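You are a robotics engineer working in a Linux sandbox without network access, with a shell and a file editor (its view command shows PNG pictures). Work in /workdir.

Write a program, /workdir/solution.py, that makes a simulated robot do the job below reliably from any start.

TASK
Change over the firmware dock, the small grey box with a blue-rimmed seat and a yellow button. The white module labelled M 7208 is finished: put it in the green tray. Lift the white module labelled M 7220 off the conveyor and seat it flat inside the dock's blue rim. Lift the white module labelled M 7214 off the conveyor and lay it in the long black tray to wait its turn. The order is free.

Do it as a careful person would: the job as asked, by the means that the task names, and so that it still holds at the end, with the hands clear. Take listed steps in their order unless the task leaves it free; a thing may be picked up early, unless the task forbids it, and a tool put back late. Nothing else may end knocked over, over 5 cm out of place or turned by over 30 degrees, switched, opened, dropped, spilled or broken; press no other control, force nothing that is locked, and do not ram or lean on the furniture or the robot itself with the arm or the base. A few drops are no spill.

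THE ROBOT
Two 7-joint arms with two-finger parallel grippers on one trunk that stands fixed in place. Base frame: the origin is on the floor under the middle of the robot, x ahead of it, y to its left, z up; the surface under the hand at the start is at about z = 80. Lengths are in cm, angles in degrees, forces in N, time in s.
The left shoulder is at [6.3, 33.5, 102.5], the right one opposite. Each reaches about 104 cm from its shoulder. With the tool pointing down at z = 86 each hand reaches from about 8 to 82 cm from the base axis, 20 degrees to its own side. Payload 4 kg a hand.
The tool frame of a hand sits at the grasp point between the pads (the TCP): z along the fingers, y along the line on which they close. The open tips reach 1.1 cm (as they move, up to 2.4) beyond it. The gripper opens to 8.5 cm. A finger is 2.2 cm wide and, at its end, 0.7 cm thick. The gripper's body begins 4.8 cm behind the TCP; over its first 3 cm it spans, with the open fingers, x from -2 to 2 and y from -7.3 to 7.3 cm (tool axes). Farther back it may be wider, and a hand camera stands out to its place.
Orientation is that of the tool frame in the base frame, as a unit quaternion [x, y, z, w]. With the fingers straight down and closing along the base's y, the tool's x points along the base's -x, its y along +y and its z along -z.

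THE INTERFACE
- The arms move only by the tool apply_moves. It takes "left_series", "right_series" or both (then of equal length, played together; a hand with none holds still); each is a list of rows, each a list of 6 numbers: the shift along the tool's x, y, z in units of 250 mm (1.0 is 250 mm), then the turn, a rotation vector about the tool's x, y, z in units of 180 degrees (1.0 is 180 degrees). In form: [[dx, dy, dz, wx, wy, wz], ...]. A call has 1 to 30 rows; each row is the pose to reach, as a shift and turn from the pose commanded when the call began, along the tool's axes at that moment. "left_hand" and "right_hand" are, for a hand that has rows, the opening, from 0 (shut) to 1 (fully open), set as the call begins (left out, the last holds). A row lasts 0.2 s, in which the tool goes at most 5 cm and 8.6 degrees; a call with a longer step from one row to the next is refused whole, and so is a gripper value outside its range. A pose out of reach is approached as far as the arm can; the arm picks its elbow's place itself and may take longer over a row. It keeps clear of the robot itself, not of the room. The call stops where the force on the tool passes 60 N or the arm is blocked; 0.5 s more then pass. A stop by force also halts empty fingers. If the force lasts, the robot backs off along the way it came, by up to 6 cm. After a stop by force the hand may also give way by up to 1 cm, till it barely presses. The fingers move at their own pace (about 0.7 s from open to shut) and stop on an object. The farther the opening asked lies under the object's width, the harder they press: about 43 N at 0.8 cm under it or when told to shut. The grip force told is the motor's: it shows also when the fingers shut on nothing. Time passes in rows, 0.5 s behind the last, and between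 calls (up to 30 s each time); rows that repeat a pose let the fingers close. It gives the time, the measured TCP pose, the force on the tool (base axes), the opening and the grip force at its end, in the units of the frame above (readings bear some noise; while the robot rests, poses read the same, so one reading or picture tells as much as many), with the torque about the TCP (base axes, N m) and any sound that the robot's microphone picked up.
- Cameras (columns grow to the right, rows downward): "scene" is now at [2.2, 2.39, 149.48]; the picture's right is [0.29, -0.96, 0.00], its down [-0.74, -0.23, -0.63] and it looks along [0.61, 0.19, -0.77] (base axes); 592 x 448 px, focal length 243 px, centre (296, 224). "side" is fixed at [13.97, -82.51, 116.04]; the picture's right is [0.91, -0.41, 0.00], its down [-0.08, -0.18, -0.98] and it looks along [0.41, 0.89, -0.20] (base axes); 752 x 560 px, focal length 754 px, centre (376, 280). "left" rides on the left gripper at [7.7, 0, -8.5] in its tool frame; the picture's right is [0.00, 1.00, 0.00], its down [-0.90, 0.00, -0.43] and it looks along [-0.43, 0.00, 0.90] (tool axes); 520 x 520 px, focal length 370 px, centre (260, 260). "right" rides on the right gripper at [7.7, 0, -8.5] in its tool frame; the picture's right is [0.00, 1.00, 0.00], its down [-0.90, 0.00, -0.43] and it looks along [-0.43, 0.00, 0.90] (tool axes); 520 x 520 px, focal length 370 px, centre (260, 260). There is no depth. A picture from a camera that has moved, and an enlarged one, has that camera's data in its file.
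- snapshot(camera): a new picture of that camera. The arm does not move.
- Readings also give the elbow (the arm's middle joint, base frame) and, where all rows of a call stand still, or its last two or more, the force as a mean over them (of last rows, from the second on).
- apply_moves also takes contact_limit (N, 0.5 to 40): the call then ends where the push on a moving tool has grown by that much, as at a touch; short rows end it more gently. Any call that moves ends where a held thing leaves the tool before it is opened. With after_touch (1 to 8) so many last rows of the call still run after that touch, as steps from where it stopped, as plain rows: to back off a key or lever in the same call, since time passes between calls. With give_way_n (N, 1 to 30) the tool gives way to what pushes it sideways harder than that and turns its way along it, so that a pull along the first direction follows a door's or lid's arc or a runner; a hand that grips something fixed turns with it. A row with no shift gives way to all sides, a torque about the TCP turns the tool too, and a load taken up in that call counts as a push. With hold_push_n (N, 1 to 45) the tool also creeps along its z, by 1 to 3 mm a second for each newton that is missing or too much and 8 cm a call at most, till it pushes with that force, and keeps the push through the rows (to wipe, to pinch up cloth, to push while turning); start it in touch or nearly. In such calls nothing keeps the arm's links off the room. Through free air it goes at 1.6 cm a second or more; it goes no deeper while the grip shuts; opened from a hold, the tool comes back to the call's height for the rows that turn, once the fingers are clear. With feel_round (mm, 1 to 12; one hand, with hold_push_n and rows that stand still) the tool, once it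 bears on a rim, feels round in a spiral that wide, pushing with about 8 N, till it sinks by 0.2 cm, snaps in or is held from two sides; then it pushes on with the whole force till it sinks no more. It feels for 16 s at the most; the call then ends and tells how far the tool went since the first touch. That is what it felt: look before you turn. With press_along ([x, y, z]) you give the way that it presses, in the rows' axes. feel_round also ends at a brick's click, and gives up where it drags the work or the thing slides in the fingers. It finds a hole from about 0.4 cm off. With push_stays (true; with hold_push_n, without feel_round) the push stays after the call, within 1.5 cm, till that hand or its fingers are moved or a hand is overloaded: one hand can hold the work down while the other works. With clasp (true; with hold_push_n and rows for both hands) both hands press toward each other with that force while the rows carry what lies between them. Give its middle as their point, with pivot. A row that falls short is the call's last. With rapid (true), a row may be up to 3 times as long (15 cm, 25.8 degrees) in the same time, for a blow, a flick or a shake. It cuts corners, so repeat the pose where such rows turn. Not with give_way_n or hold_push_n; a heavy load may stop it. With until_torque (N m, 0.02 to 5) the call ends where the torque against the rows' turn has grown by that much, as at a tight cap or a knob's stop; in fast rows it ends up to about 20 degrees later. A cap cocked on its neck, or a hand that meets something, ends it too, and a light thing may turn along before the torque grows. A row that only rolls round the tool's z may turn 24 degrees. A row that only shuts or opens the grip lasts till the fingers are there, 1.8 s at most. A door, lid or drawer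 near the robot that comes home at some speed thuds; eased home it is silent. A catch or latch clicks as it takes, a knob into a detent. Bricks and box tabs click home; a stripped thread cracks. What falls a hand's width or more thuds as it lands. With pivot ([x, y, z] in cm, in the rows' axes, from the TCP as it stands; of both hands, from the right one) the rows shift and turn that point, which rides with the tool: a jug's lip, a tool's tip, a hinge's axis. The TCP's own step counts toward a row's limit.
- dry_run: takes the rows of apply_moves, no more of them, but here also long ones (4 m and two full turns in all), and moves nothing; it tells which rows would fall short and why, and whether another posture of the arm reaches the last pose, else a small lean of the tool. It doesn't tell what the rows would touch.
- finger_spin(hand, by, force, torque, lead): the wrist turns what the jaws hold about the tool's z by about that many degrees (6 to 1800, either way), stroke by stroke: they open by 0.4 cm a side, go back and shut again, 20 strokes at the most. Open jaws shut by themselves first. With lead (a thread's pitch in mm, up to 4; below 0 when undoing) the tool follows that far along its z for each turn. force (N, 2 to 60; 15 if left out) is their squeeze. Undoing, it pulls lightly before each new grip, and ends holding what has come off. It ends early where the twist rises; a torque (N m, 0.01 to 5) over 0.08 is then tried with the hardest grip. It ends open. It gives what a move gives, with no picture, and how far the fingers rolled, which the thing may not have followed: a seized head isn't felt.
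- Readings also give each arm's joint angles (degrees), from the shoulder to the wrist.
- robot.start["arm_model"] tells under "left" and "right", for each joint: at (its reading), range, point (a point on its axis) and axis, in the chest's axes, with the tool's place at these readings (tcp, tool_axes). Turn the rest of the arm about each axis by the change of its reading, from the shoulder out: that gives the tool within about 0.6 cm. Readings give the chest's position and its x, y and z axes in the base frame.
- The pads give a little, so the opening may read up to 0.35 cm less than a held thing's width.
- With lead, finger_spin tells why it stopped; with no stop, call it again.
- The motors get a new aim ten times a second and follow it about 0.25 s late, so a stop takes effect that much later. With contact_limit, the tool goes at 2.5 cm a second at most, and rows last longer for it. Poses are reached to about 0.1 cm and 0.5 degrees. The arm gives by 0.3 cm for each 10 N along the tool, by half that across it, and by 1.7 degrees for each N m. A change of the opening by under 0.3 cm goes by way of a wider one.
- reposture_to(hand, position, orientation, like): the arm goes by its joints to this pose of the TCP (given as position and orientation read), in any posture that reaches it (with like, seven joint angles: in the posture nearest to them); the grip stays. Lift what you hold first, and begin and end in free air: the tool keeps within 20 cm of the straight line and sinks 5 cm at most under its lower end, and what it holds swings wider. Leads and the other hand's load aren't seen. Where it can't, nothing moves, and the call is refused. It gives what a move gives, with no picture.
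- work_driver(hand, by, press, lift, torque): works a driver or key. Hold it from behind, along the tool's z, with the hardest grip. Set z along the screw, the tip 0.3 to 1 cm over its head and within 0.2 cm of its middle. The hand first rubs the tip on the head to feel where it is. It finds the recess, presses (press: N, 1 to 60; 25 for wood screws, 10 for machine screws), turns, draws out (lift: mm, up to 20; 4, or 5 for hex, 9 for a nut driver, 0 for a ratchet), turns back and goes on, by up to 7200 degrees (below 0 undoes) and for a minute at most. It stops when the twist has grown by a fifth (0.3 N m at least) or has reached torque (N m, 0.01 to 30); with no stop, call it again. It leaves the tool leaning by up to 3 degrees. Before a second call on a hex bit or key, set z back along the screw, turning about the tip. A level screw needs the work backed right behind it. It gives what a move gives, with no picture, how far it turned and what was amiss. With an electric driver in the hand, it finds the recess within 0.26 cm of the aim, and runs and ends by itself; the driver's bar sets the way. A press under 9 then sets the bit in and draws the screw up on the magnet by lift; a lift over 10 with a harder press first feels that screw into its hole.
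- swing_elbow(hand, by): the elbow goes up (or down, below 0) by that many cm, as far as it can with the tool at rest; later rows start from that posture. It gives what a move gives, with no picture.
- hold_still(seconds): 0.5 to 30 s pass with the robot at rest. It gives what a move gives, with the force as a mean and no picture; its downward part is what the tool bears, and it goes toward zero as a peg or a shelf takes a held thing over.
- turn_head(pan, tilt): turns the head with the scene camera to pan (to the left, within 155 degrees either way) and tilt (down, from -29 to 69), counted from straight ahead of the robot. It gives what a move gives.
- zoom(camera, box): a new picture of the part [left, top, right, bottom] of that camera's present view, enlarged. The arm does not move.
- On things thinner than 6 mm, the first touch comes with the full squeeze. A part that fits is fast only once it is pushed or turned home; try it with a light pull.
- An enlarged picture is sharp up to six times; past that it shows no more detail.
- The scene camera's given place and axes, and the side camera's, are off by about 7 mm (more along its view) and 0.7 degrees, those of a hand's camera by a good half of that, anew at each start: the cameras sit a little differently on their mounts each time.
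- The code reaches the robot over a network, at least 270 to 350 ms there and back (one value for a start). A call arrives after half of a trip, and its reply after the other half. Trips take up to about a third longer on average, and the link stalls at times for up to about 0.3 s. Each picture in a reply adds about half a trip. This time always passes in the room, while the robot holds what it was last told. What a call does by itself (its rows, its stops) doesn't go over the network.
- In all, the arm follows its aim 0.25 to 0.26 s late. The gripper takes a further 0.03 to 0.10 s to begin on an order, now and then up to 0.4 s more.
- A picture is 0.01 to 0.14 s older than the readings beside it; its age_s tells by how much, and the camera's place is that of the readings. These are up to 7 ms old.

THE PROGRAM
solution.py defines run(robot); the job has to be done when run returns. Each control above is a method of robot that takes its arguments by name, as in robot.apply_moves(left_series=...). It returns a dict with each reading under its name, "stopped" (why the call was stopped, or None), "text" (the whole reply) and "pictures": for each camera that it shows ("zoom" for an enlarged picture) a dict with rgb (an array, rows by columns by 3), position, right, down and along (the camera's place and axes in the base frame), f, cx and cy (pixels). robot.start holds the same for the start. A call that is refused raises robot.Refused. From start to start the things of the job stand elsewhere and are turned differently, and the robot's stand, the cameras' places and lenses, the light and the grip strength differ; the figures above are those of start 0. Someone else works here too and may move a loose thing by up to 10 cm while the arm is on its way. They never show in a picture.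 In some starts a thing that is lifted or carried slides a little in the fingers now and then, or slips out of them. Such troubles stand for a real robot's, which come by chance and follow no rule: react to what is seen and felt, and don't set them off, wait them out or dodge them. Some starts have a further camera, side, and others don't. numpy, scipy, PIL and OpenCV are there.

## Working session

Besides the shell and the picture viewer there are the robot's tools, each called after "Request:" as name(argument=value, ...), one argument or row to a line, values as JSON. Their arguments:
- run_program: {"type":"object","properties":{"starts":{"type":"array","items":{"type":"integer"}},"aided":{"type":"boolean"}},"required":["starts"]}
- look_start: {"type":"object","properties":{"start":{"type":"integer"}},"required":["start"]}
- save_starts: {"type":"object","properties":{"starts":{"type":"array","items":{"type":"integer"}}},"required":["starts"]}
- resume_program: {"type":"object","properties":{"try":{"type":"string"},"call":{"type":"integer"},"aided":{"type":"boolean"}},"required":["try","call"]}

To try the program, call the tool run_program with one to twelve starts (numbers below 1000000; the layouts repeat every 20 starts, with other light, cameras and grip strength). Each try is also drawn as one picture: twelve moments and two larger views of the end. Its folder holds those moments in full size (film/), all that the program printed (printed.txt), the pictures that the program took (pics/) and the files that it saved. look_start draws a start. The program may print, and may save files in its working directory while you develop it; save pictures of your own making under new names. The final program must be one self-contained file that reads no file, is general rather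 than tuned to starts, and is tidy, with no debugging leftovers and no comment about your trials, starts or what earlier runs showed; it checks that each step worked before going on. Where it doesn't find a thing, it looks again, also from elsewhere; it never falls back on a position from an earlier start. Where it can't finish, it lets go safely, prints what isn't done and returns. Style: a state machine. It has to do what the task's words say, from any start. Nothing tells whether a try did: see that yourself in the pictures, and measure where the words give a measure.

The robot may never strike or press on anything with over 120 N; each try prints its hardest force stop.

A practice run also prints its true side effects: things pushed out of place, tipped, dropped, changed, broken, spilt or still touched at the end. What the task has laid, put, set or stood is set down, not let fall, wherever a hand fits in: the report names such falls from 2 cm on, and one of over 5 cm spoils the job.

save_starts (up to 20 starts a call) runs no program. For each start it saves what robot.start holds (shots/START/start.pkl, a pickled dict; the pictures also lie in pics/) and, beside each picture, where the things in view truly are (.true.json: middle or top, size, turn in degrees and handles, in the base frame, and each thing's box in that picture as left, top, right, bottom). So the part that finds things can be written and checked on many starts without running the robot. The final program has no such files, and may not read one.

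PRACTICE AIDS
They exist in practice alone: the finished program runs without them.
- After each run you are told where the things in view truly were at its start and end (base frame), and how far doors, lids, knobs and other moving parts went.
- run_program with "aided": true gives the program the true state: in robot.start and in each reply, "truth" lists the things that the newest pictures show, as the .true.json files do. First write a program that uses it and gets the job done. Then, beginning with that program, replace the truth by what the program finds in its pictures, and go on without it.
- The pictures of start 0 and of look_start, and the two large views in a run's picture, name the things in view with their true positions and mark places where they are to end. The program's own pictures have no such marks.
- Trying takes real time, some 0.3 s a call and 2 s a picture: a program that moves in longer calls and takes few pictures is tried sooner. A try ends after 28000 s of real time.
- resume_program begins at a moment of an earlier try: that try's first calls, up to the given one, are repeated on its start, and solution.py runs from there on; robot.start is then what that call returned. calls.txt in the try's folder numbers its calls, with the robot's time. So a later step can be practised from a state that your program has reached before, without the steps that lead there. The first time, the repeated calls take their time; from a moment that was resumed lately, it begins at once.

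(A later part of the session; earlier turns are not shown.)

```bash
cd /workdir; python3 -c "
import json,glob
for s in range(20):
    seen={}
    for c in ['scene','left','right','side']:
        try: t=json.load(open(f'shots/{s}/pics/000_{c}.true.json'))
        except Exception as e: continue
        L=t if isinstance(t,list) else t.get('things',t)
        for o in L:
            o=dict(o); o.pop('box',None)
            seen[json.dumps(o)]=1
    print('---',s)
    for k in seen: print('  ',k)
"
```

```text
--- 0
   {"name": "radio module", "centre": [55.0, -25.5, 84.0], "size": [10.0, 6.2, 3.0], "yaw": -90.0, "tilt": 0, "foot_top_z": [82.5, 85.5]}
   {"name": "green pass tray", "top": [28.9, 41.4, 80.4], "size": [13.5, 14.0], "yaw": 74.0}
   {"name": "radio module", "centre": [89.9, -3.0, 91.5], "size": [10.0, 6.2, 3.0], "yaw": -4.0, "tilt": 0, "foot_top_z": [90.0, 93.0]}
   {"name": "firmware dock seat", "top": [55.0, -25.5, 82.5], "size": [10.2, 6.4], "yaw": -90.0}
   {"name": "radio module", "centre": [74.5, 18.0, 91.5], "size": [10.0, 6.2, 3.0], "yaw": -11.0, "tilt": 0, "foot_top_z": [90.0, 93.0]}
   {"name": "black parts tray", "top": [41.9, -11.4, 80.4], "size": [28.0, 12.5], "yaw": -174.0}
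   {"name": "parts tray", "centre": [41.9, -11.4, 81.1], "size": [29.0, 13.5, 2.2], "yaw": -174.0, "tilt": 0, "foot_top_z": [80.0, 82.2]}
   {"name": "belt direction switch", "centre": [52.8, 35.0, 88.6], "handles": [[52.6, 35.0, 89.1]], "moves": "turns", "axis": [0.0, 1.0, 0.0], "pivot": [54.0, 35.0, 86.0], "now": -25.0, "shut_open": [-25.0, 25.0]}
--- 1
   {"name": "radio module", "centre": [55.0, -25.5, 84.0], "size": [10.0, 6.2, 3.0], "yaw": -90.0, "tilt": 0, "foot_top_z": [82.5, 85.5]}
   {"name": "green pass tray", "top": [39.1, 11.2, 80.4], "size": [13.5, 14.0], "yaw": -105.0}
   {"name": "radio module", "centre": [71.1, 3.0, 91.5], "size": [10.0, 6.2, 3.0], "yaw": 98.0, "tilt": 0, "foot_top_z": [90.0, 93.0]}
   {"name": "firmware dock seat", "top": [55.0, -25.5, 82.5], "size": [10.2, 6.4], "yaw": -90.0}
   {"name": "radio module", "centre": [91.0, 20.8, 91.5], "size": [10.0, 6.2, 3.0], "yaw": -157.0, "tilt": 0, "foot_top_z": [90.0, 93.0]}
   {"name": "black parts tray", "top": [33.0, -15.4, 80.4], "size": [28.0, 12.5], "yaw": 2.0}
   {"name": "pass tray", "centre": [39.1, 11.2, 81.2], "size": [14.5, 15.0, 2.5], "yaw": -105.0, "tilt": 0, "foot_top_z": [80.0, 82.5]}
   {"name": "belt direction switch", "centre": [52.8, 35.0, 88.6], "handles": [[52.6, 35.0, 89.1]], "moves": "turns", "axis": [0.0, 1.0, 0.0], "pivot": [54.0, 35.0, 86.0], "now": -25.0, "shut_open": [-25.0, 25.0]}
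   {"name": "shuttle switch", "centre": [60.3, 35.0, 88.6], "handles": [[60.1, 35.0, 89.1]], "moves": "turns", "axis": [0.0, 1.0, 0.0], "pivot": [61.5, 35.0, 86.0], "now": -25.0, "shut_open": [-25.0, 25.0]}
   {"name": "belt stop button", "centre": [54.0, 41.0, 86.8], "handles": [[54.0, 41.0, 87.4]], "moves": "slides", "axis": [0.0, 0.0, -1.0], "now": -0.0, "shut_open": [0.0, 0.4]}
   {"name": "parts tray", "centre": [33.0, -15.4, 81.1], "size": [29.0, 13.5, 2.2], "yaw": 2.0, "tilt": 0, "foot_top_z": [80.0, 82.2]}
   {"name": "firmware button", "centre": [53.5, -34.5, 83.3], "handles": [[53.5, -34.5, 83.9]], "moves": "slides", "axis": [0.0, 0.0, -1.0], "now": -0.0, "shut_open": [0.0, 0.4]}
   {"name": "reset button", "centre": [61.2, 41.0, 86.8], "handles": [[61.2, 41.0, 87.4]], "moves": "slides", "axis": [0.0, 0.0, -1.0], "now": -0.0, "shut_open": [0.0, 0.4]}
   {"name": "belt start button", "centre": [54.0, 46.5, 86.8], "handles": [[54.0, 46.5, 87.4]], "moves": "slides", "axis": [0.0, 0.0, -1.0], "now": -0.0, "shut_open": [0.0, 0.4]}
   {"name": "belt speed dial", "centre": [61.2, 46.5, 87.2], "handles": [[61.2, 46.5, 88.0]], "moves": "turns", "axis": [0.0, 0.0, -1.0], "pivot": [61.2, 46.5, 86.0], "now": 90.0, "shut_open": [0.0, 180.0]}
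--- 2
   {"name": "radio module", "centre": [60.0, -20.5, 84.0], "size": [10.0, 6.2, 3.0], "yaw": -90.0, "tilt": 0, "foot_top_z": [82.5, 85.5]}
   {"name": "green pass tray", "top": [42.2, 48.4, 80.4], "size": [13.5, 14.0], "yaw": -78.0}
   {"name": "radio module", "centre": [96.1, 14.6, 91.5], "size": [10.0, 6.2, 3.0], "yaw": 139.0, "tilt": 0, "foot_top_z": [90.0, 93.0]}
   {"name": "firmware dock seat", "top": [60.0, -20.5, 82.5], "size": [10.2, 6.4], "yaw": -90.0}
   {"name": "radio module", "centre": [75.3, 3.9, 91.5], "size": [10.0, 6.2, 3.0], "yaw": 75.0, "tilt": 0, "foot_top_z": [90.0, 93.0]}
   {"name": "black parts tray", "top": [54.1, 16.2, 80.4], "size": [28.0, 12.5], "yaw": -117.0}
   {"name": "firmware button", "centre": [58.5, -29.5, 83.3], "handles": [[58.5, -29.5, 83.9]], "moves": "slides", "axis": [0.0, 0.0, -1.0], "now": -0.0, "shut_open": [0.0, 0.4]}
   {"name": "belt direction switch", "centre": [57.8, 40.0, 88.6], "handles": [[57.6, 40.0, 89.1]], "moves": "turns", "axis": [0.0, 1.0, 0.0], "pivot": [59.0, 40.0, 86.0], "now": -25.0, "shut_open": [-25.0, 25.0]}
   {"name": "parts tray", "centre": [54.1, 16.2, 81.1], "size": [29.0, 13.5, 2.2], "yaw": -117.0, "tilt": 0, "foot_top_z": [80.0, 82.2]}
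   {"name": "circuit board", "centre": [75.6, -23.5, 86.1], "size": [12.5, 11.0, 1.7], "yaw": -90.0, "tilt": 92, "foot_top_z": [80.6, 91.6]}
   {"name": "shuttle switch", "centre": [65.3, 40.0, 88.6], "handles": [[65.1, 40.0, 89.1]], "moves": "turns", "axis": [0.0, 1.0, 0.0], "pivot": [66.5, 40.0, 86.0], "now": -25.0, "shut_open": [-25.0, 25.0]}
   {"name": "belt stop button", "centre": [59.0, 46.0, 86.8], "handles": [[59.0, 46.0, 87.4]], "moves": "slides", "axis": [0.0, 0.0, -1.0], "now": -0.0, "shut_open": [0.0, 0.4]}
   {"name": "circuit board", "centre": [79.1, -23.5, 86.1], "size": [12.5, 11.0, 1.7], "yaw": -90.0, "tilt": 92, "foot_top_z": [80.6, 91.6]}
--- 3
   {"name": "radio module", "centre": [60.0, -40.5, 84.0], "size": [10.0, 6.2, 3.0], "yaw": -90.0, "tilt": 0, "foot_top_z": [82.5, 85.5]}
   {"name": "green pass tray", "top": [34.0, 30.8, 80.4], "size": [13.5, 14.0], "yaw": 126.0}
   {"name": "radio module", "centre": [76.6, -0.5, 91.5], "size": [10.0, 6.2, 3.0], "yaw": -156.0, "tilt": 0, "foot_top_z": [90.0, 93.0]}
   {"name": "firmware dock seat", "top": [60.0, -40.5, 82.5], "size": [10.2, 6.4], "yaw": -90.0}
   {"name": "radio module", "centre": [92.8, -0.3, 91.5], "size": [10.0, 6.2, 3.0], "yaw": 135.0, "tilt": 0, "foot_top_z": [90.0, 93.0]}
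   {"name": "black parts tray", "top": [36.9, -33.4, 80.4], "size": [28.0, 12.5], "yaw": 93.0}
   {"name": "belt direction switch", "centre": [57.8, 20.0, 88.6], "handles": [[57.6, 20.0, 89.1]], "moves": "turns", "axis": [0.0, 1.0, 0.0], "pivot": [59.0, 20.0, 86.0], "now": -25.0, "shut_open": [-25.0, 25.0]}
   {"name": "belt stop button", "centre": [59.0, 26.0, 86.8], "handles": [[59.0, 26.0, 87.4]], "moves": "slides", "axis": [0.0, 0.0, -1.0], "now": -0.0, "shut_open": [0.0, 0.4]}
   {"name": "shuttle switch", "centre": [65.3, 20.0, 88.6], "handles": [[65.1, 20.0, 89.1]], "moves": "turns", "axis": [0.0, 1.0, 0.0], "pivot": [66.5, 20.0, 86.0], "now": -25.0, "shut_open": [-25.0, 25.0]}
   {"name": "belt start button", "centre": [59.0, 31.5, 86.8], "handles": [[59.0, 31.5, 87.4]], "moves": "slides", "axis": [0.0, 0.0, -1.0], "now": -0.0, "shut_open": [0.0, 0.4]}
   {"name": "reset button", "centre": [66.2, 26.0, 86.8], "handles": [[66.2, 26.0, 87.4]], "moves": "slides", "axis": [0.0, 0.0, -1.0], "now": -0.0, "shut_open": [0.0, 0.4]}
   {"name": "pass tray", "centre": [34.0, 30.8, 81.2], "size": [14.5, 15.0, 2.5], "yaw": 126.0, "tilt": 0, "foot_top_z": [80.0, 82.5]}
   {"name": "belt speed dial", "centre": [66.2, 31.5, 87.2], "handles": [[66.2, 31.5, 88.0]], "moves": "turns", "axis": [0.0, 0.0, -1.0], "pivot": [66.2, 31.5, 86.0], "now": 90.0, "shut_open": [0.0, 180.0]}
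   {"name": "parts tray", "centre": [36.9, -33.4, 81.1], "size": [29.0, 13.5, 2.2], "yaw": 93.0, "tilt": 0, "foot_top_z": [80.0, 82.2]}
   {"name": "main switch", "centre": [59.5, 38.5, 87.4], "handles": [[59.5, 38.5, 88.1]], "moves": "turns", "axis": [0.0, 0.0, -1.0], "pivot": [59.5, 38.5, 86.1], "now": 90.0, "shut_open": [0.0, 90.0]}
   {"name": "emergency stop button", "centre": [68.5, 38.5, 88.9], "handles": [[68.5, 38.5, 89.5]], "moves": "slides", "axis": [0.0, 0.0, -1.0], "now": 0.0, "shut_open": [0.0, 0.8]}
--- 4
   {"name": "radio module", "centre": [55.0, -25.5, 84.0], "size": [10.0, 6.2, 3.0], "yaw": -90.0, "tilt": 0, "foot_top_z": [82.5, 85.5]}
   {"name": "green pass tray", "top": [31.5, 21.1, 80.4], "size": [13.5, 14.0], "yaw": 56.0}
   {"name": "radio module", "centre": [86.5, -1.0, 91.5], "size": [10.0, 6.2, 3.0], "yaw": -167.0, "tilt": 0, "foot_top_z": [90.0, 93.0]}
   {"name": "firmware dock seat", "top": [55.0, -25.5, 82.5], "size": [10.2, 6.4], "yaw": -90.0}
   {"name": "radio module", "centre": [79.9, 10.8, 91.5], "size": [10.0, 6.2, 3.0], "yaw": 154.0, "tilt": 0, "foot_top_z": [90.0, 93.0]}
   {"name": "black parts tray", "top": [38.3, -5.3, 80.4], "size": [28.0, 12.5], "yaw": -88.0}
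   {"name": "belt direction switch", "centre": [52.8, 35.0, 88.6], "handles": [[52.6, 35.0, 89.1]], "moves": "turns", "axis": [0.0, 1.0, 0.0], "pivot": [54.0, 35.0, 86.0], "now": -25.0, "shut_open": [-25.0, 25.0]}
   {"name": "pass tray", "centre": [31.5, 21.1, 81.2], "size": [14.5, 15.0, 2.5], "yaw": 56.0, "tilt": 0, "foot_top_z": [80.0, 82.5]}
   {"name": "shuttle switch", "centre": [60.3, 35.0, 88.6], "handles": [[60.1, 35.0, 89.1]], "moves": "turns", "axis": [0.0, 1.0, 0.0], "pivot": [61.5, 35.0, 86.0], "now": -25.0, "shut_open": [-25.0, 25.0]}
   {"name": "parts tray", "centre": [38.3, -5.3, 81.1], "size": [29.0, 13.5, 2.2], "yaw": -88.0, "tilt": 0, "foot_top_z": [80.0, 82.2]}
   {"name": "belt stop button", "centre": [54.0, 41.0, 86.8], "handles": [[54.0, 41.0, 87.4]], "moves": "slides", "axis": [0.0, 0.0, -1.0], "now": -0.0, "shut_open": [0.0, 0.4]}
   {"name": "firmware button", "centre": [53.5, -34.5, 83.3], "handles": [[53.5, -34.5, 83.9]], "moves": "slides", "axis": [0.0, 0.0, -1.0], "now": -0.0, "shut_open": [0.0, 0.4]}
   {"name": "reset button", "centre": [61.2, 41.0, 86.8], "handles": [[61.2, 41.0, 87.4]], "moves": "slides", "axis": [0.0, 0.0, -1.0], "now": -0.0, "shut_open": [0.0, 0.4]}
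   {"name": "belt start button", "centre": [54.0, 46.5, 86.8], "handles": [[54.0, 46.5, 87.4]], "moves": "slides", "axis": [0.0, 0.0, -1.0], "now": -0.0, "shut_open": [0.0, 0.4]}
   {"name": "circuit board", "centre": [70.8, -28.5, 86.1], "size": [12.5, 11.0, 1.7], "yaw": -90.0, "tilt": 92, "foot_top_z": [80.6, 91.6]}
   {"name": "belt speed dial", "centre": [61.2, 46.5, 87.2], "handles": [[61.2, 46.5, 88.0]], "moves": "turns", "axis": [0.0, 0.0, -1.0], "pivot": [61.2, 46.5, 86.0], "now": 90.0, "shut_open": [0.0, 180.0]}
--- 5
   {"name": "radio module", "centre": [55.0, -25.5, 84.0], "size": [10.0, 6.2, 3.0], "yaw": -90.0, "tilt": 0, "foot_top_z": [82.5, 85.5]}
   {"name": "green pass tray", "top": [28.6, 38.1, 80.4], "size": [13.5, 14.0], "yaw": -132.0}
   {"name": "radio module", "centre": [82.2, 20.0, 91.5], "size": [10.0, 6.2, 3.0], "yaw": -74.0, "tilt": 0, "foot_top_z": [90.0, 93.0]}
   {"name": "firmware dock seat", "top": [55.0, -25.5, 82.5], "size": [10.2, 6.4], "yaw": -90.0}
   {"name": "radio module", "centre": [81.3, 3.2, 91.5], "size": [10.0, 6.2, 3.0], "yaw": -143.0, "tilt": 0, "foot_top_z": [90.0, 93.0]}
   {"name": "black parts tray", "top": [42.8, -12.1, 80.5], "size": [28.0, 12.5], "yaw": 78.0}
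   {"name": "parts tray", "centre": [42.8, -12.1, 81.2], "size": [29.0, 13.5, 2.2], "yaw": 78.0, "tilt": 1, "foot_top_z": [80.0, 82.5]}
   {"name": "firmware button", "centre": [53.5, -34.5, 83.3], "handles": [[53.5, -34.5, 83.9]], "moves": "slides", "axis": [0.0, 0.0, -1.0], "now": -0.0, "shut_open": [0.0, 0.4]}
   {"name": "belt direction switch", "centre": [52.8, 35.0, 88.6], "handles": [[52.6, 35.0, 89.1]], "moves": "turns", "axis": [0.0, 1.0, 0.0], "pivot": [54.0, 35.0, 86.0], "now": -25.0, "shut_open": [-25.0, 25.0]}
   {"name": "pass tray", "centre": [28.6, 38.1, 81.2], "size": [14.5, 15.0, 2.5], "yaw": -132.0, "tilt": 0, "foot_top_z": [80.0, 82.5]}
   {"name": "shuttle switch", "centre": [60.3, 35.0, 88.6], "handles": [[60.1, 35.0, 89.1]], "moves": "turns", "axis": [0.0, 1.0, 0.0], "pivot": [61.5, 35.0, 86.0], "now": -25.0, "shut_open": [-25.0, 25.0]}
   {"name": "belt stop button", "centre": [54.0, 41.0, 86.8], "handles": [[54.0, 41.0, 87.4]], "moves": "slides", "axis": [0.0, 0.0, -1.0], "now": -0.0, "shut_open": [0.0, 0.4]}
   {"name": "circuit board", "centre": [74.8, -28.5, 86.1], "size": [12.5, 11.0, 1.7], "yaw": -90.0, "tilt": 92, "foot_top_z": [80.6, 91.6]}
--- 6
   {"name": "radio module", "centre": [55.0, -25.5, 84.0], "size": [10.0, 6.2, 3.0], "yaw": -90.0, "tilt": 0, "foot_top_z": [82.5, 85.5]}
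   {"name": "green pass tray", "top": [27.3, 20.5, 80.4], "size": [13.5, 14.0], "yaw": 123.0}
   {"name": "radio module", "centre": [80.2, -4.5, 91.5], "size": [10.0, 6.2, 3.0], "yaw": -7.0, "tilt": 0, "foot_top_z": [90.0, 93.0]}
   {"name": "firmware dock seat", "top": [55.0, -25.5, 82.5], "size": [10.2, 6.4], "yaw": -90.0}
   {"name": "radio module", "centre": [82.9, 6.2, 91.5], "size": [10.0, 6.2, 3.0], "yaw": 152.0, "tilt": 0, "foot_top_z": [90.0, 93.0]}
   {"name": "black parts tray", "top": [33.4, -9.4, 80.4], "size": [28.0, 12.5], "yaw": 3.0}
   {"name": "belt direction switch", "centre": [52.8, 35.0, 88.6], "handles": [[52.6, 35.0, 89.1]], "moves": "turns", "axis": [0.0, 1.0, 0.0], "pivot": [54.0, 35.0, 86.0], "now": -25.0, "shut_open": [-25.0, 25.0]}
   {"name": "pass tray", "centre": [27.3, 20.5, 81.2], "size": [14.5, 15.0, 2.5], "yaw": 123.0, "tilt": 0, "foot_top_z": [80.0, 82.5]}
   {"name": "shuttle switch", "centre": [60.3, 35.0, 88.6], "handles": [[60.1, 35.0, 89.1]], "moves": "turns", "axis": [0.0, 1.0, 0.0], "pivot": [61.5, 35.0, 86.0], "now": -25.0, "shut_open": [-25.0, 25.0]}
   {"name": "parts tray", "centre": [33.4, -9.4, 81.1], "size": [29.0, 13.5, 2.2], "yaw": 3.0, "tilt": 0, "foot_top_z": [80.0, 82.2]}
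   {"name": "belt stop button", "centre": [54.0, 41.0, 86.8], "handles": [[54.0, 41.0, 87.4]], "moves": "slides", "axis": [0.0, 0.0, -1.0], "now": -0.0, "shut_open": [0.0, 0.4]}
   {"name": "firmware button", "centre": [53.5, -34.5, 83.3], "handles": [[53.5, -34.5, 83.9]], "moves": "slides", "axis": [0.0, 0.0, -1.0], "now": -0.0, "shut_open": [0.0, 0.4]}
   {"name": "reset button", "centre": [61.2, 41.0, 86.8], "handles": [[61.2, 41.0, 87.4]], "moves": "slides", "axis": [0.0, 0.0, -1.0], "now": -0.0, "shut_open": [0.0, 0.4]}
   {"name": "belt start button", "centre": [54.0, 46.5, 86.8], "handles": [[54.0, 46.5, 87.4]], "moves": "slides", "axis": [0.0, 0.0, -1.0], "now": -0.0, "shut_open": [0.0, 0.4]}
   {"name": "circuit board", "centre": [71.6, -28.5, 86.1], "size": [12.5, 11.0, 1.7], "yaw": -90.0, "tilt": 92, "foot_top_z": [80.6, 91.6]}
   {"name": "belt speed dial", "centre": [61.2, 46.5, 87.2], "handles": [[61.2, 46.5, 88.0]], "moves": "turns", "axis": [0.0, 0.0, -1.0], "pivot": [61.2, 46.5, 86.0], "now": 90.0, "shut_open": [0.0, 180.0]}
--- 7
   {"name": "radio module", "centre": [55.0, -25.5, 84.0], "size": [10.0, 6.2, 3.0], "yaw": -90.0, "tilt": 0, "foot_top_z": [82.5, 85.5]}
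   {"name": "green pass tray", "top": [31.0, 33.1, 80.4], "size": [13.5, 14.0], "yaw": -3.0}
   {"name": "radio module", "centre": [69.7, -1.6, 91.5], "size": [10.0, 6.2, 3.0], "yaw": -78.0, "tilt": 0, "foot_top_z": [90.0, 93.0]}
   {"name": "firmware dock seat", "top": [55.0, -25.5, 82.5], "size": [10.2, 6.4], "yaw": -90.0}
< truncated lines 110-183 >
... -1.0], "now": -0.0, "shut_open": [0.0, 0.4]}
   {"name": "shuttle switch", "centre": [65.3, 20.0, 88.6], "handles": [[65.1, 20.0, 89.1]], "moves": "turns", "axis": [0.0, 1.0, 0.0], "pivot": [66.5, 20.0, 86.0], "now": -25.0, "shut_open": [-25.0, 25.0]}
   {"name": "belt start button", "centre": [59.0, 31.5, 86.8], "handles": [[59.0, 31.5, 87.4]], "moves": "slides", "axis": [0.0, 0.0, -1.0], "now": -0.0, "shut_open": [0.0, 0.4]}
   {"name": "parts tray", "centre": [47.6, -13.0, 81.1], "size": [29.0, 13.5, 2.2], "yaw": -14.0, "tilt": 0, "foot_top_z": [80.0, 82.2]}
   {"name": "reset button", "centre": [66.2, 26.0, 86.8], "handles": [[66.2, 26.0, 87.4]], "moves": "slides", "axis": [0.0, 0.0, -1.0], "now": -0.0, "shut_open": [0.0, 0.4]}
   {"name": "main switch", "centre": [59.5, 38.5, 87.4], "handles": [[59.5, 38.5, 88.1]], "moves": "turns", "axis": [0.0, 0.0, -1.0], "pivot": [59.5, 38.5, 86.1], "now": 90.0, "shut_open": [0.0, 90.0]}
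--- 13
   {"name": "radio module", "centre": [55.0, -25.5, 84.0], "size": [10.0, 6.2, 3.0], "yaw": -90.0, "tilt": 0, "foot_top_z": [82.5, 85.5]}
   {"name": "green pass tray", "top": [34.8, 36.7, 80.4], "size": [13.5, 14.0], "yaw": 82.0}
   {"name": "radio module", "centre": [83.3, 10.7, 91.5], "size": [10.0, 6.2, 3.0], "yaw": -59.0, "tilt": 0, "foot_top_z": [90.0, 93.0]}
   {"name": "firmware dock seat", "top": [55.0, -25.5, 82.5], "size": [10.2, 6.4], "yaw": -90.0}
   {"name": "radio module", "centre": [81.3, -1.5, 91.5], "size": [10.0, 6.2, 3.0], "yaw": 177.0, "tilt": 0, "foot_top_z": [90.0, 93.0]}
   {"name": "black parts tray", "top": [54.9, 0.5, 80.4], "size": [28.0, 12.5], "yaw": 153.0}
   {"name": "belt direction switch", "centre": [52.8, 35.0, 88.6], "handles": [[52.6, 35.0, 89.1]], "moves": "turns", "axis": [0.0, 1.0, 0.0], "pivot": [54.0, 35.0, 86.0], "now": -25.0, "shut_open": [-25.0, 25.0]}
   {"name": "pass tray", "centre": [34.8, 36.7, 81.2], "size": [14.5, 15.0, 2.5], "yaw": 82.0, "tilt": 0, "foot_top_z": [80.0, 82.5]}
   {"name": "shuttle switch", "centre": [60.3, 35.0, 88.6], "handles": [[60.1, 35.0, 89.1]], "moves": "turns", "axis": [0.0, 1.0, 0.0], "pivot": [61.5, 35.0, 86.0], "now": -25.0, "shut_open": [-25.0, 25.0]}
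   {"name": "belt stop button", "centre": [54.0, 41.0, 86.8], "handles": [[54.0, 41.0, 87.4]], "moves": "slides", "axis": [0.0, 0.0, -1.0], "now": -0.0, "shut_open": [0.0, 0.4]}
--- 14
   {"name": "radio module", "centre": [50.0, -30.5, 84.0], "size": [10.0, 6.2, 3.0], "yaw": -90.0, "tilt": 0, "foot_top_z": [82.5, 85.5]}
   {"name": "green pass tray", "top": [28.7, 25.2, 80.4], "size": [13.5, 14.0], "yaw": 67.0}
   {"name": "radio module", "centre": [69.2, -9.7, 91.5], "size": [10.0, 6.2, 3.0], "yaw": 177.0, "tilt": 0, "foot_top_z": [90.0, 93.0]}
   {"name": "firmware dock seat", "top": [50.0, -30.5, 82.5], "size": [10.2, 6.4], "yaw": -90.0}
   {"name": "radio module", "centre": [74.7, 2.1, 91.5], "size": [10.0, 6.2, 3.0], "yaw": 103.0, "tilt": 0, "foot_top_z": [90.0, 93.0]}
   {"name": "black parts tray", "top": [37.6, 3.9, 80.4], "size": [28.0, 12.5], "yaw": 12.0}
   {"name": "belt direction switch", "centre": [47.8, 30.0, 88.6], "handles": [[47.6, 30.0, 89.1]], "moves": "turns", "axis": [0.0, 1.0, 0.0], "pivot": [49.0, 30.0, 86.0], "now": -25.0, "shut_open": [-25.0, 25.0]}
   {"name": "parts tray", "centre": [37.6, 3.9, 81.1], "size": [29.0, 13.5, 2.2], "yaw": 12.0, "tilt": 0, "foot_top_z": [80.0, 82.2]}
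   {"name": "shuttle switch", "centre": [55.3, 30.0, 88.6], "handles": [[55.1, 30.0, 89.1]], "moves": "turns", "axis": [0.0, 1.0, 0.0], "pivot": [56.5, 30.0, 86.0], "now": -25.0, "shut_open": [-25.0, 25.0]}
   {"name": "pass tray", "centre": [28.7, 25.2, 81.2], "size": [14.5, 15.0, 2.5], "yaw": 67.0, "tilt": 0, "foot_top_z": [80.0, 82.5]}
   {"name": "belt stop button", "centre": [49.0, 36.0, 86.8], "handles": [[49.0, 36.0, 87.4]], "moves": "slides", "axis": [0.0, 0.0, -1.0], "now": -0.0, "shut_open": [0.0, 0.4]}
--- 15
   {"name": "radio module", "centre": [55.0, -25.5, 84.0], "size": [10.0, 6.2, 3.0], "yaw": -90.0, "tilt": 0, "foot_top_z": [82.5, 85.5]}
   {"name": "green pass tray", "top": [31.6, 48.4, 80.4], "size": [13.5, 14.0], "yaw": -142.0}
   {"name": "radio module", "centre": [74.2, 18.7, 91.5], "size": [10.0, 6.2, 3.0], "yaw": -131.0, "tilt": 0, "foot_top_z": [90.0, 93.0]}
   {"name": "firmware dock seat", "top": [55.0, -25.5, 82.5], "size": [10.2, 6.4], "yaw": -90.0}
   {"name": "radio module", "centre": [88.7, 0.5, 91.5], "size": [10.0, 6.2, 3.0], "yaw": -67.0, "tilt": 0, "foot_top_z": [90.0, 93.0]}
   {"name": "black parts tray", "top": [58.0, 6.8, 80.4], "size": [28.0, 12.5], "yaw": -30.0}
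   {"name": "belt direction switch", "centre": [52.8, 35.0, 88.6], "handles": [[52.6, 35.0, 89.1]], "moves": "turns", "axis": [0.0, 1.0, 0.0], "pivot": [54.0, 35.0, 86.0], "now": -25.0, "shut_open": [-25.0, 25.0]}
   {"name": "shuttle switch", "centre": [60.3, 35.0, 88.6], "handles": [[60.1, 35.0, 89.1]], "moves": "turns", "axis": [0.0, 1.0, 0.0], "pivot": [61.5, 35.0, 86.0], "now": -25.0, "shut_open": [-25.0, 25.0]}
   {"name": "belt stop button", "centre": [54.0, 41.0, 86.8], "handles": [[54.0, 41.0, 87.4]], "moves": "slides", "axis": [0.0, 0.0, -1.0], "now": -0.0, "shut_open": [0.0, 0.4]}
   {"name": "belt start button", "centre": [54.0, 46.5, 86.8], "handles": [[54.0, 46.5, 87.4]], "moves": "slides", "axis": [0.0, 0.0, -1.0], "now": -0.0, "shut_open": [0.0, 0.4]}
   {"name": "reset button", "centre": [61.2, 41.0, 86.8], "handles": [[61.2, 41.0, 87.4]], "moves": "slides", "axis": [0.0, 0.0, -1.0], "now": -0.0, "shut_open": [0.0, 0.4]}
   {"name": "belt speed dial", "centre": [61.2, 46.5, 87.2], "handles": [[61.2, 46.5, 88.0]], "moves": "turns", "axis": [0.0, 0.0, -1.0], "pivot": [61.2, 46.5, 86.0], "now": 90.0, "shut_open": [0.0, 180.0]}
   {"name": "pass tray", "centre": [31.6, 48.4, 81.2], "size": [14.5, 15.0, 2.5], "yaw": -142.0, "tilt": 0, "foot_top_z": [80.0, 82.5]}
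   {"name": "parts tray", "centre": [58.0, 6.8, 81.1], "size": [29.0, 13.5, 2.2], "yaw": -30.0, "tilt": 0, "foot_top_z": [80.0, 82.2]}
   {"name": "main switch", "centre": [54.5, 53.5, 87.4], "handles": [[54.5, 53.5, 88.1]], "moves": "turns", "axis": [0.0, 0.0, -1.0], "pivot": [54.5, 53.5, 86.1], "now": 90.0, "shut_open": [0.0, 90.0]}
   {"name": "emergency stop button", "centre": [63.5, 53.5, 88.9], "handles": [[63.5, 53.5, 89.5]], "moves": "slides", "axis": [0.0, 0.0, -1.0], "now": 0.0, "shut_open": [0.0, 0.8]}
--- 16
   {"name": "radio module", "centre": [55.0, -30.5, 84.0], "size": [10.0, 6.2, 3.0], "yaw": -90.0, "tilt": 0, "foot_top_z": [82.5, 85.5]}
   {"name": "green pass tray", "top": [34.0, 35.0, 80.4], "size": [13.5, 14.0], "yaw": 152.0}
   {"name": "radio module", "centre": [77.3, -4.3, 91.5], "size": [10.0, 6.2, 3.0], "yaw": 114.0, "tilt": 0, "foot_top_z": [90.0, 93.0]}
   {"name": "firmware dock seat", "top": [55.0, -30.5, 82.5], "size": [10.2, 6.4], "yaw": -90.0}
   {"name": "radio module", "centre": [85.0, 9.1, 91.5], "size": [10.0, 6.2, 3.0], "yaw": -52.0, "tilt": 0, "foot_top_z": [90.0, 93.0]}
   {"name": "black parts tray", "top": [45.2, -9.8, 80.4], "size": [28.0, 12.5], "yaw": -108.0}
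   {"name": "belt direction switch", "centre": [52.8, 30.0, 88.6], "handles": [[52.6, 30.0, 89.1]], "moves": "turns", "axis": [0.0, 1.0, 0.0], "pivot": [54.0, 30.0, 86.0], "now": -25.0, "shut_open": [-25.0, 25.0]}
   {"name": "shuttle switch", "centre": [60.3, 30.0, 88.6], "handles": [[60.1, 30.0, 89.1]], "moves": "turns", "axis": [0.0, 1.0, 0.0], "pivot": [61.5, 30.0, 86.0], "now": -25.0, "shut_open": [-25.0, 25.0]}
   {"name": "belt stop button", "centre": [54.0, 36.0, 86.8], "handles": [[54.0, 36.0, 87.4]], "moves": "slides", "axis": [0.0, 0.0, -1.0], "now": -0.0, "shut_open": [0.0, 0.4]}
   {"name": "parts tray", "centre": [45.2, -9.8, 81.1], "size": [29.0, 13.5, 2.2], "yaw": -108.0, "tilt": 0, "foot_top_z": [80.0, 82.2]}
   {"name": "belt start button", "centre": [54.0, 41.5, 86.8], "handles": [[54.0, 41.5, 87.4]], "moves": "slides", "axis": [0.0, 0.0, -1.0], "now": -0.0, "shut_open": [0.0, 0.4]}
   {"name": "pass tray", "centre": [34.0, 35.0, 81.2], "size": [14.5, 15.0, 2.5], "yaw": 152.0, "tilt": 0, "foot_top_z": [80.0, 82.5]}
   {"name": "reset button", "centre": [61.2, 36.0, 86.8], "handles": [[61.2, 36.0, 87.4]], "moves": "slides", "axis": [0.0, 0.0, -1.0], "now": -0.0, "shut_open": [0.0, 0.4]}
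   {"name": "firmware button", "centre": [53.5, -39.5, 83.3], "handles": [[53.5, -39.5, 83.9]], "moves": "slides", "axis": [0.0, 0.0, -1.0], "now": -0.0, "shut_open": [0.0, 0.4]}
   {"name": "belt speed dial", "centre": [61.2, 41.5, 87.2], "handles": [[61.2, 41.5, 88.0]], "moves": "turns", "axis": [0.0, 0.0, -1.0], "pivot": [61.2, 41.5, 86.0], "now": 90.0, "shut_open": [0.0, 180.0]}
   {"name": "main switch", "centre": [54.5, 48.5, 87.4], "handles": [[54.5, 48.5, 88.1]], "moves": "turns", "axis": [0.0, 0.0, -1.0], "pivot": [54.5, 48.5, 86.1], "now": 90.0, "shut_open": [0.0, 90.0]}
--- 17
   {"name": "radio module", "centre": [55.0, -25.5, 84.0], "size": [10.0, 6.2, 3.0], "yaw": -90.0, "tilt": 0, "foot_top_z": [82.5, 85.5]}
   {"name": "green pass tray", "top": [36.9, 38.4, 80.4], "size": [13.5, 14.0], "yaw": -133.0}
   {"name": "radio module", "centre": [85.4, -4.1, 91.5], "size": [10.0, 6.2, 3.0], "yaw": 1.0, "tilt": 0, "foot_top_z": [90.0, 93.0]}
   {"name": "firmware dock seat", "top": [55.0, -25.5, 82.5], "size": [10.2, 6.4], "yaw": -90.0}
   {"name": "radio module", "centre": [71.9, 19.6, 91.5], "size": [10.0, 6.2, 3.0], "yaw": 120.0, "tilt": 0, "foot_top_z": [90.0, 93.0]}
   {"name": "black parts tray", "top": [48.4, 0.8, 80.4], "size": [28.0, 12.5], "yaw": -163.0}
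   {"name": "parts tray", "centre": [48.4, 0.8, 81.1], "size": [29.0, 13.5, 2.2], "yaw": -163.0, "tilt": 0, "foot_top_z": [80.0, 82.2]}
   {"name": "belt direction switch", "centre": [52.8, 35.0, 88.6], "handles": [[52.6, 35.0, 89.1]], "moves": "turns", "axis": [0.0, 1.0, 0.0], "pivot": [54.0, 35.0, 86.0], "now": -25.0, "shut_open": [-25.0, 25.0]}
--- 18
   {"name": "radio module", "centre": [50.0, -30.5, 84.0], "size": [10.0, 6.2, 3.0], "yaw": -90.0, "tilt": 0, "foot_top_z": [82.5, 85.5]}
   {"name": "green pass tray", "top": [20.8, 42.4, 80.4], "size": [13.5, 14.0], "yaw": 4.0}
   {"name": "radio module", "centre": [70.6, -5.8, 91.5], "size": [10.0, 6.2, 3.0], "yaw": 172.0, "tilt": 0, "foot_top_z": [90.0, 93.0]}
   {"name": "firmware dock seat", "top": [50.0, -30.5, 82.5], "size": [10.2, 6.4], "yaw": -90.0}
   {"name": "radio module", "centre": [72.9, 14.1, 91.5], "size": [10.0, 6.2, 3.0], "yaw": 12.0, "tilt": 0, "foot_top_z": [90.0, 93.0]}
   {"name": "black parts tray", "top": [32.9, -7.3, 80.4], "size": [28.0, 12.5], "yaw": -77.0}
   {"name": "belt direction switch", "centre": [47.8, 30.0, 88.6], "handles": [[47.6, 30.0, 89.1]], "moves": "turns", "axis": [0.0, 1.0, 0.0], "pivot": [49.0, 30.0, 86.0], "now": -25.0, "shut_open": [-25.0, 25.0]}
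   {"name": "shuttle switch", "centre": [55.3, 30.0, 88.6], "handles": [[55.1, 30.0, 89.1]], "moves": "turns", "axis": [0.0, 1.0, 0.0], "pivot": [56.5, 30.0, 86.0], "now": -25.0, "shut_open": [-25.0, 25.0]}
   {"name": "belt stop button", "centre": [49.0, 36.0, 86.8], "handles": [[49.0, 36.0, 87.4]], "moves": "slides", "axis": [0.0, 0.0, -1.0], "now": -0.0, "shut_open": [0.0, 0.4]}
   {"name": "parts tray", "centre": [32.9, -7.3, 81.1], "size": [29.0, 13.5, 2.2], "yaw": -77.0, "tilt": 0, "foot_top_z": [80.0, 82.2]}
   {"name": "belt start button", "centre": [49.0, 41.5, 86.8], "handles": [[49.0, 41.5, 87.4]], "moves": "slides", "axis": [0.0, 0.0, -1.0], "now": -0.0, "shut_open": [0.0, 0.4]}
   {"name": "reset button", "centre": [56.2, 36.0, 86.8], "handles": [[56.2, 36.0, 87.4]], "moves": "slides", "axis": [0.0, 0.0, -1.0], "now": -0.0, "shut_open": [0.0, 0.4]}
   {"name": "belt speed dial", "centre": [56.2, 41.5, 87.2], "handles": [[56.2, 41.5, 88.0]], "moves": "turns", "axis": [0.0, 0.0, -1.0], "pivot": [56.2, 41.5, 86.0], "now": 90.0, "shut_open": [0.0, 180.0]}
   {"name": "firmware button", "centre": [48.5, -39.5, 83.3], "handles": [[48.5, -39.5, 83.9]], "moves": "slides", "axis": [0.0, 0.0, -1.0], "now": -0.0, "shut_open": [0.0, 0.4]}
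   {"name": "main switch", "centre": [49.5, 48.5, 87.4], "handles": [[49.5, 48.5, 88.1]], "moves": "turns", "axis": [0.0, 0.0, -1.0], "pivot": [49.5, 48.5, 86.1], "now": 90.0, "shut_open": [0.0, 90.0]}
   {"name": "circuit board", "centre": [65.6, -33.5, 86.1], "size": [12.5, 11.0, 1.7], "yaw": -90.0, "tilt": 92, "foot_top_z": [80.6, 91.6]}
--- 19
   {"name": "radio module", "centre": [50.0, -30.5, 84.0], "size": [10.0, 6.2, 3.0], "yaw": -90.0, "tilt": 0, "foot_top_z": [82.5, 85.5]}
   {"name": "green pass tray", "top": [21.2, 21.5, 80.4], "size": [13.5, 14.0], "yaw": -167.0}
   {"name": "radio module", "centre": [80.2, 4.4, 91.5], "size": [10.0, 6.2, 3.0], "yaw": 141.0, "tilt": 0, "foot_top_z": [90.0, 93.0]}
   {"name": "firmware dock seat", "top": [50.0, -30.5, 82.5], "size": [10.2, 6.4], "yaw": -90.0}
   {"name": "radio module", "centre": [66.6, -7.6, 91.5], "size": [10.0, 6.2, 3.0], "yaw": 52.0, "tilt": 0, "foot_top_z": [90.0, 93.0]}
   {"name": "black parts tray", "top": [42.6, 6.8, 80.4], "size": [28.0, 12.5], "yaw": -84.0}
   {"name": "firmware button", "centre": [48.5, -39.5, 83.3], "handles": [[48.5, -39.5, 83.9]], "moves": "slides", "axis": [0.0, 0.0, -1.0], "now": -0.0, "shut_open": [0.0, 0.4]}
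   {"name": "belt direction switch", "centre": [47.8, 30.0, 88.6], "handles": [[47.6, 30.0, 89.1]], "moves": "turns", "axis": [0.0, 1.0, 0.0], "pivot": [49.0, 30.0, 86.0], "now": -25.0, "shut_open": [-25.0, 25.0]}
   {"name": "shuttle switch", "centre": [55.3, 30.0, 88.6], "handles": [[55.1, 30.0, 89.1]], "moves": "turns", "axis": [0.0, 1.0, 0.0], "pivot": [56.5, 30.0, 86.0], "now": -25.0, "shut_open": [-25.0, 25.0]}
   {"name": "pass tray", "centre": [21.2, 21.5, 81.2], "size": [14.5, 15.0, 2.5], "yaw": -167.0, "tilt": 0, "foot_top_z": [80.0, 82.5]}
   {"name": "belt stop button", "centre": [49.0, 36.0, 86.8], "handles": [[49.0, 36.0, 87.4]], "moves": "slides", "axis": [0.0, 0.0, -1.0], "now": -0.0, "shut_open": [0.0, 0.4]}
   {"name": "parts tray", "centre": [42.6, 6.8, 81.1], "size": [29.0, 13.5, 2.2], "yaw": -84.0, "tilt": 0, "foot_top_z": [80.0, 82.2]}
   {"name": "circuit board", "centre": [69.6, -33.5, 86.1], "size": [12.5, 11.0, 1.7], "yaw": -90.0, "tilt": 92, "foot_top_z": [80.6, 91.6]}
   {"name": "belt start button", "centre": [49.0, 41.5, 86.8], "handles": [[49.0, 41.5, 87.4]], "moves": "slides", "axis": [0.0, 0.0, -1.0], "now": -0.0, "shut_open": [0.0, 0.4]}
   {"name": "circuit board", "centre": [73.1, -33.5, 86.1], "size": [12.5, 11.0, 1.7], "yaw": -90.0, "tilt": 92, "foot_top_z": [80.6, 91.6]}
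   {"name": "reset button", "centre": [56.2, 36.0, 86.8], "handles": [[56.2, 36.0, 87.4]], "moves": "slides", "axis": [0.0, 0.0, -1.0], "now": -0.0, "shut_open": [0.0, 0.4]}
```

```bash
cd /workdir; mkdir -p dev view; cat > dev/common.py <<'E'
import json,pickle,numpy as np,cv2
def truth(s):
    seen={}
    for c in ['scene','left','right','side']:
        try: t=json.load(open(f'/workdir/shots/{s}/pics/000_{c}.true.json'))
        except Exception as e: continue
        for o in t['things']:
            o=dict(o); o.pop('box',None)
            seen[json.dumps(o)]=o
    return list(seen.values())
def start(s): return pickle.load(open(f'/workdir/shots/{s}/start.pkl','rb'))
def save(name,rgb): cv2.imwrite(name,np.ascontiguousarray(rgb[...,::-1]) if rgb.ndim==3 else rgb)
def grid(ims,cols):
    h=max(i.shape[0] for i in ims); w=max(i.shape[1] for i in ims)
    rows=(len(ims)+cols-1)//cols
    out=np.zeros((rows*h,cols*w,3),np.uint8)
    for k,i in enumerate(ims):
        if i.ndim==2: i=np.dstack([i]*3)
        out[k//cols*h:k//cols*h+i.shape[0],k%cols*w:k%cols*w+i.shape[1]]=i
    return out
E
python3 -c "
import sys; sys.path.insert(0,'dev')
from common import *
for s in range(20):
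    T=truth(s); d=start(s)
    f=lambda o:'(%5.1f,%5.1f,%4d)'%(*(o.get('centre') or o['top'])[:2],o['yaw'])
    m=[o for o in T if o['name']=='radio module']
    print(s,'mods',*[f(o) for o in m],'G',*[f(o) for o in T if o['name']=='green pass tray'],'B',*[f(o) for o in T if o['name']=='black parts tray'],list(d['pictures'])[3:],d['head pan, tilt'],d['left_position'],d['right_position'],d['chest position'][2],[p['f'] for p in d['pictures'].values()])
save('view/scenes_a.png',grid([start(s)['pictures']['scene']['rgb'] for s in range(0,9)],3))
save('view/scenes_b.png',grid([start(s)['pictures']['scene']['rgb'] for s in range(9,20)],3))
"
```

```text
0 mods ( 55.0,-25.5, -90) ( 89.9, -3.0,  -4) ( 74.5, 18.0, -11) G ( 28.9, 41.4,  74) B ( 41.9,-11.4,-174) ['side'] [17.0, 50.6] [34.74, 14.41, 120.56] [35.99, -10.94, 117.74] 102.49 [243.1, 370.1, 370.1, 754.3]
1 mods ( 55.0,-25.5, -90) ( 71.1,  3.0,  98) ( 91.0, 20.8,-157) G ( 39.1, 11.2,-105) B ( 33.0,-15.4,   2) ['side'] [-8.8, 51.2] [43.68, 14.29, 108.58] [40.43, -21.92, 115.64] 102.49 [286.4, 370.1, 370.1, 769.3]
2 mods ( 60.0,-20.5, -90) ( 96.1, 14.6, 139) ( 75.3,  3.9,  75) G ( 42.2, 48.4, -78) B ( 54.1, 16.2,-117) ['side'] [19.1, 49.8] [39.48, 23.58, 118.61] [45.03, -9.32, 110.9] 102.49 [273.8, 370.1, 370.1, 601.1]
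3 mods ( 60.0,-40.5, -90) ( 76.6, -0.5,-156) ( 92.8, -0.3, 135) G ( 34.0, 30.8, 126) B ( 36.9,-33.4,  93) ['side'] [-6.4, 52.0] [44.53, 11.4, 108.62] [37.89, -26.08, 116.94] 102.47 [249.0, 370.1, 370.1, 769.3]
4 mods ( 55.0,-25.5, -90) ( 86.5, -1.0,-167) ( 79.9, 10.8, 154) G ( 31.5, 21.1,  56) B ( 38.3, -5.3, -88) ['side'] [8.0, 51.5] [41.73, 19.33, 111.24] [43.33, -15.37, 112.05] 102.47 [305.5, 370.1, 370.1, 681.0]
5 mods ( 55.0,-25.5, -90) ( 82.2, 20.0, -74) ( 81.3,  3.2,-143) G ( 28.6, 38.1,-132) B ( 42.8,-12.1,  78) ['side'] [16.9, 47.9] [33.02, 18.01, 118.36] [42.6, -17.3, 115.06] 102.47 [231.3, 370.1, 370.1, 769.3]
6 mods ( 55.0,-25.5, -90) ( 80.2, -4.5,  -7) ( 82.9,  6.2, 152) G ( 27.3, 20.5, 123) B ( 33.4, -9.4,   3) ['side'] [-1.0, 49.2] [43.83, 13.88, 108.58] [42.28, -18.08, 114.17] 102.48 [226.9, 370.1, 370.1, 682.9]
7 mods ( 55.0,-25.5, -90) ( 69.7, -1.6, -78) ( 82.7,  5.9, 173) G ( 31.0, 33.1,  -3) B ( 50.1,  2.2, -84) ['side'] [11.6, 47.0] [39.84, 22.94, 112.46] [43.43, -15.13, 111.44] 102.49 [293.0, 370.1, 370.1, 765.5]
8 mods ( 60.0,-25.5, -90) ( 80.3,  8.6, -94) ( 85.6, 20.9, -16) G ( 36.1, 51.7, -40) B ( 41.5, -2.4,-177) ['side'] [19.2, 51.5] [30.09, 22.57, 121.61] [36.87, -7.51, 116.86] 102.48 [260.5, 370.1, 370.1, 609.6]
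9 mods ( 55.0,-25.5, -90) ( 87.3, -2.9,  79) ( 80.9, 16.1,-124) G ( 40.2, 21.4, 109) B ( 35.1,-12.4, 122) ['side'] [-8.3, 56.3] [43.1, 15.99, 113.55] [34.09, -15.86, 119.28] 102.48 [255.8, 370.1, 370.1, 588.7]
10 mods ( 55.0,-25.5, -90) ( 77.1, 15.9, 100) ( 91.9,  9.9, -44) G ( 30.0, 46.2, 175) B ( 56.4, 10.9, 172) ['side'] [12.5, 46.5] [32.72, 18.55, 118.69] [37.0, -6.82, 118.07] 102.49 [252.7, 370.1, 370.1, 769.3]
11 mods ( 55.0,-25.5, -90) ( 70.9,  1.7,-114) ( 83.7,  2.8,  38) G ( 33.0, 37.5, 109) B ( 40.8,  0.2, 174) ['side'] [14.0, 56.8] [41.08, 20.67, 113.87] [42.51, -17.51, 113.79] 102.46 [241.6, 370.1, 370.1, 761.2]
12 mods ( 60.0,-40.5, -90) ( 80.4,-13.9,  65) ( 86.5, -0.8,  25) G ( 38.8, 29.1,-118) B ( 47.6,-13.0, -14) ['side'] [-0.2, 54.9] [35.04, 13.65, 115.65] [32.43, -19.07, 121.18] 102.49 [276.6, 370.1, 370.1, 589.4]
13 mods ( 55.0,-25.5, -90) ( 83.3, 10.7, -59) ( 81.3, -1.5, 177) G ( 34.8, 36.7,  82) B ( 54.9,  0.5, 153) ['side'] [10.1, 49.5] [33.03, 18.02, 118.05] [34.42, -15.22, 120.9] 102.47 [263.5, 370.1, 370.1, 713.7]
14 mods ( 50.0,-30.5, -90) ( 69.2, -9.7, 177) ( 74.7,  2.1, 103) G ( 28.7, 25.2,  67) B ( 37.6,  3.9,  12) ['side'] [6.3, 55.0] [36.13, 10.48, 118.93] [34.37, -15.29, 119.63] 102.47 [303.1, 370.1, 370.1, 665.0]
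15 mods ( 55.0,-25.5, -90) ( 74.2, 18.7,-131) ( 88.7,  0.5, -67) G ( 31.6, 48.4,-142) B ( 58.0,  6.8, -30) ['side'] [12.2, 45.1] [39.0, 24.33, 112.32] [37.23, -5.42, 114.35] 102.5 [240.9, 370.1, 370.1, 591.4]
16 mods ( 55.0,-30.5, -90) ( 77.3, -4.3, 114) ( 85.0,  9.1, -52) G ( 34.0, 35.0, 152) B ( 45.2, -9.8,-108) ['side'] [4.9, 48.6] [41.18, 20.46, 114.27] [41.35, -20.16, 114.72] 102.47 [302.4, 370.1, 370.1, 703.6]
17 mods ( 55.0,-25.5, -90) ( 85.4, -4.1,   1) ( 71.9, 19.6, 120) G ( 36.9, 38.4,-133) B ( 48.4,  0.8,-163) ['side'] [12.8, 47.5] [32.55, 18.84, 121.12] [36.02, -10.85, 117.91] 102.48 [281.6, 370.1, 370.1, 587.4]
18 mods ( 50.0,-30.5, -90) ( 70.6, -5.8, 172) ( 72.9, 14.1,  12) G ( 20.8, 42.4,   4) B ( 32.9, -7.3, -77) ['side'] [15.2, 53.3] [39.95, 22.8, 112.47] [43.98, -13.43, 108.62] 102.48 [283.6, 370.1, 370.1, 664.1]
19 mods ( 50.0,-30.5, -90) ( 80.2,  4.4, 141) ( 66.6, -7.6,  52) G ( 21.2, 21.5,-167) B ( 42.6,  6.8, -84) ['side'] [-4.6, 58.0] [33.62, 16.91, 117.91] [41.39, -19.99, 110.83] 102.49 [304.7, 370.1, 370.1, 602.1]
```

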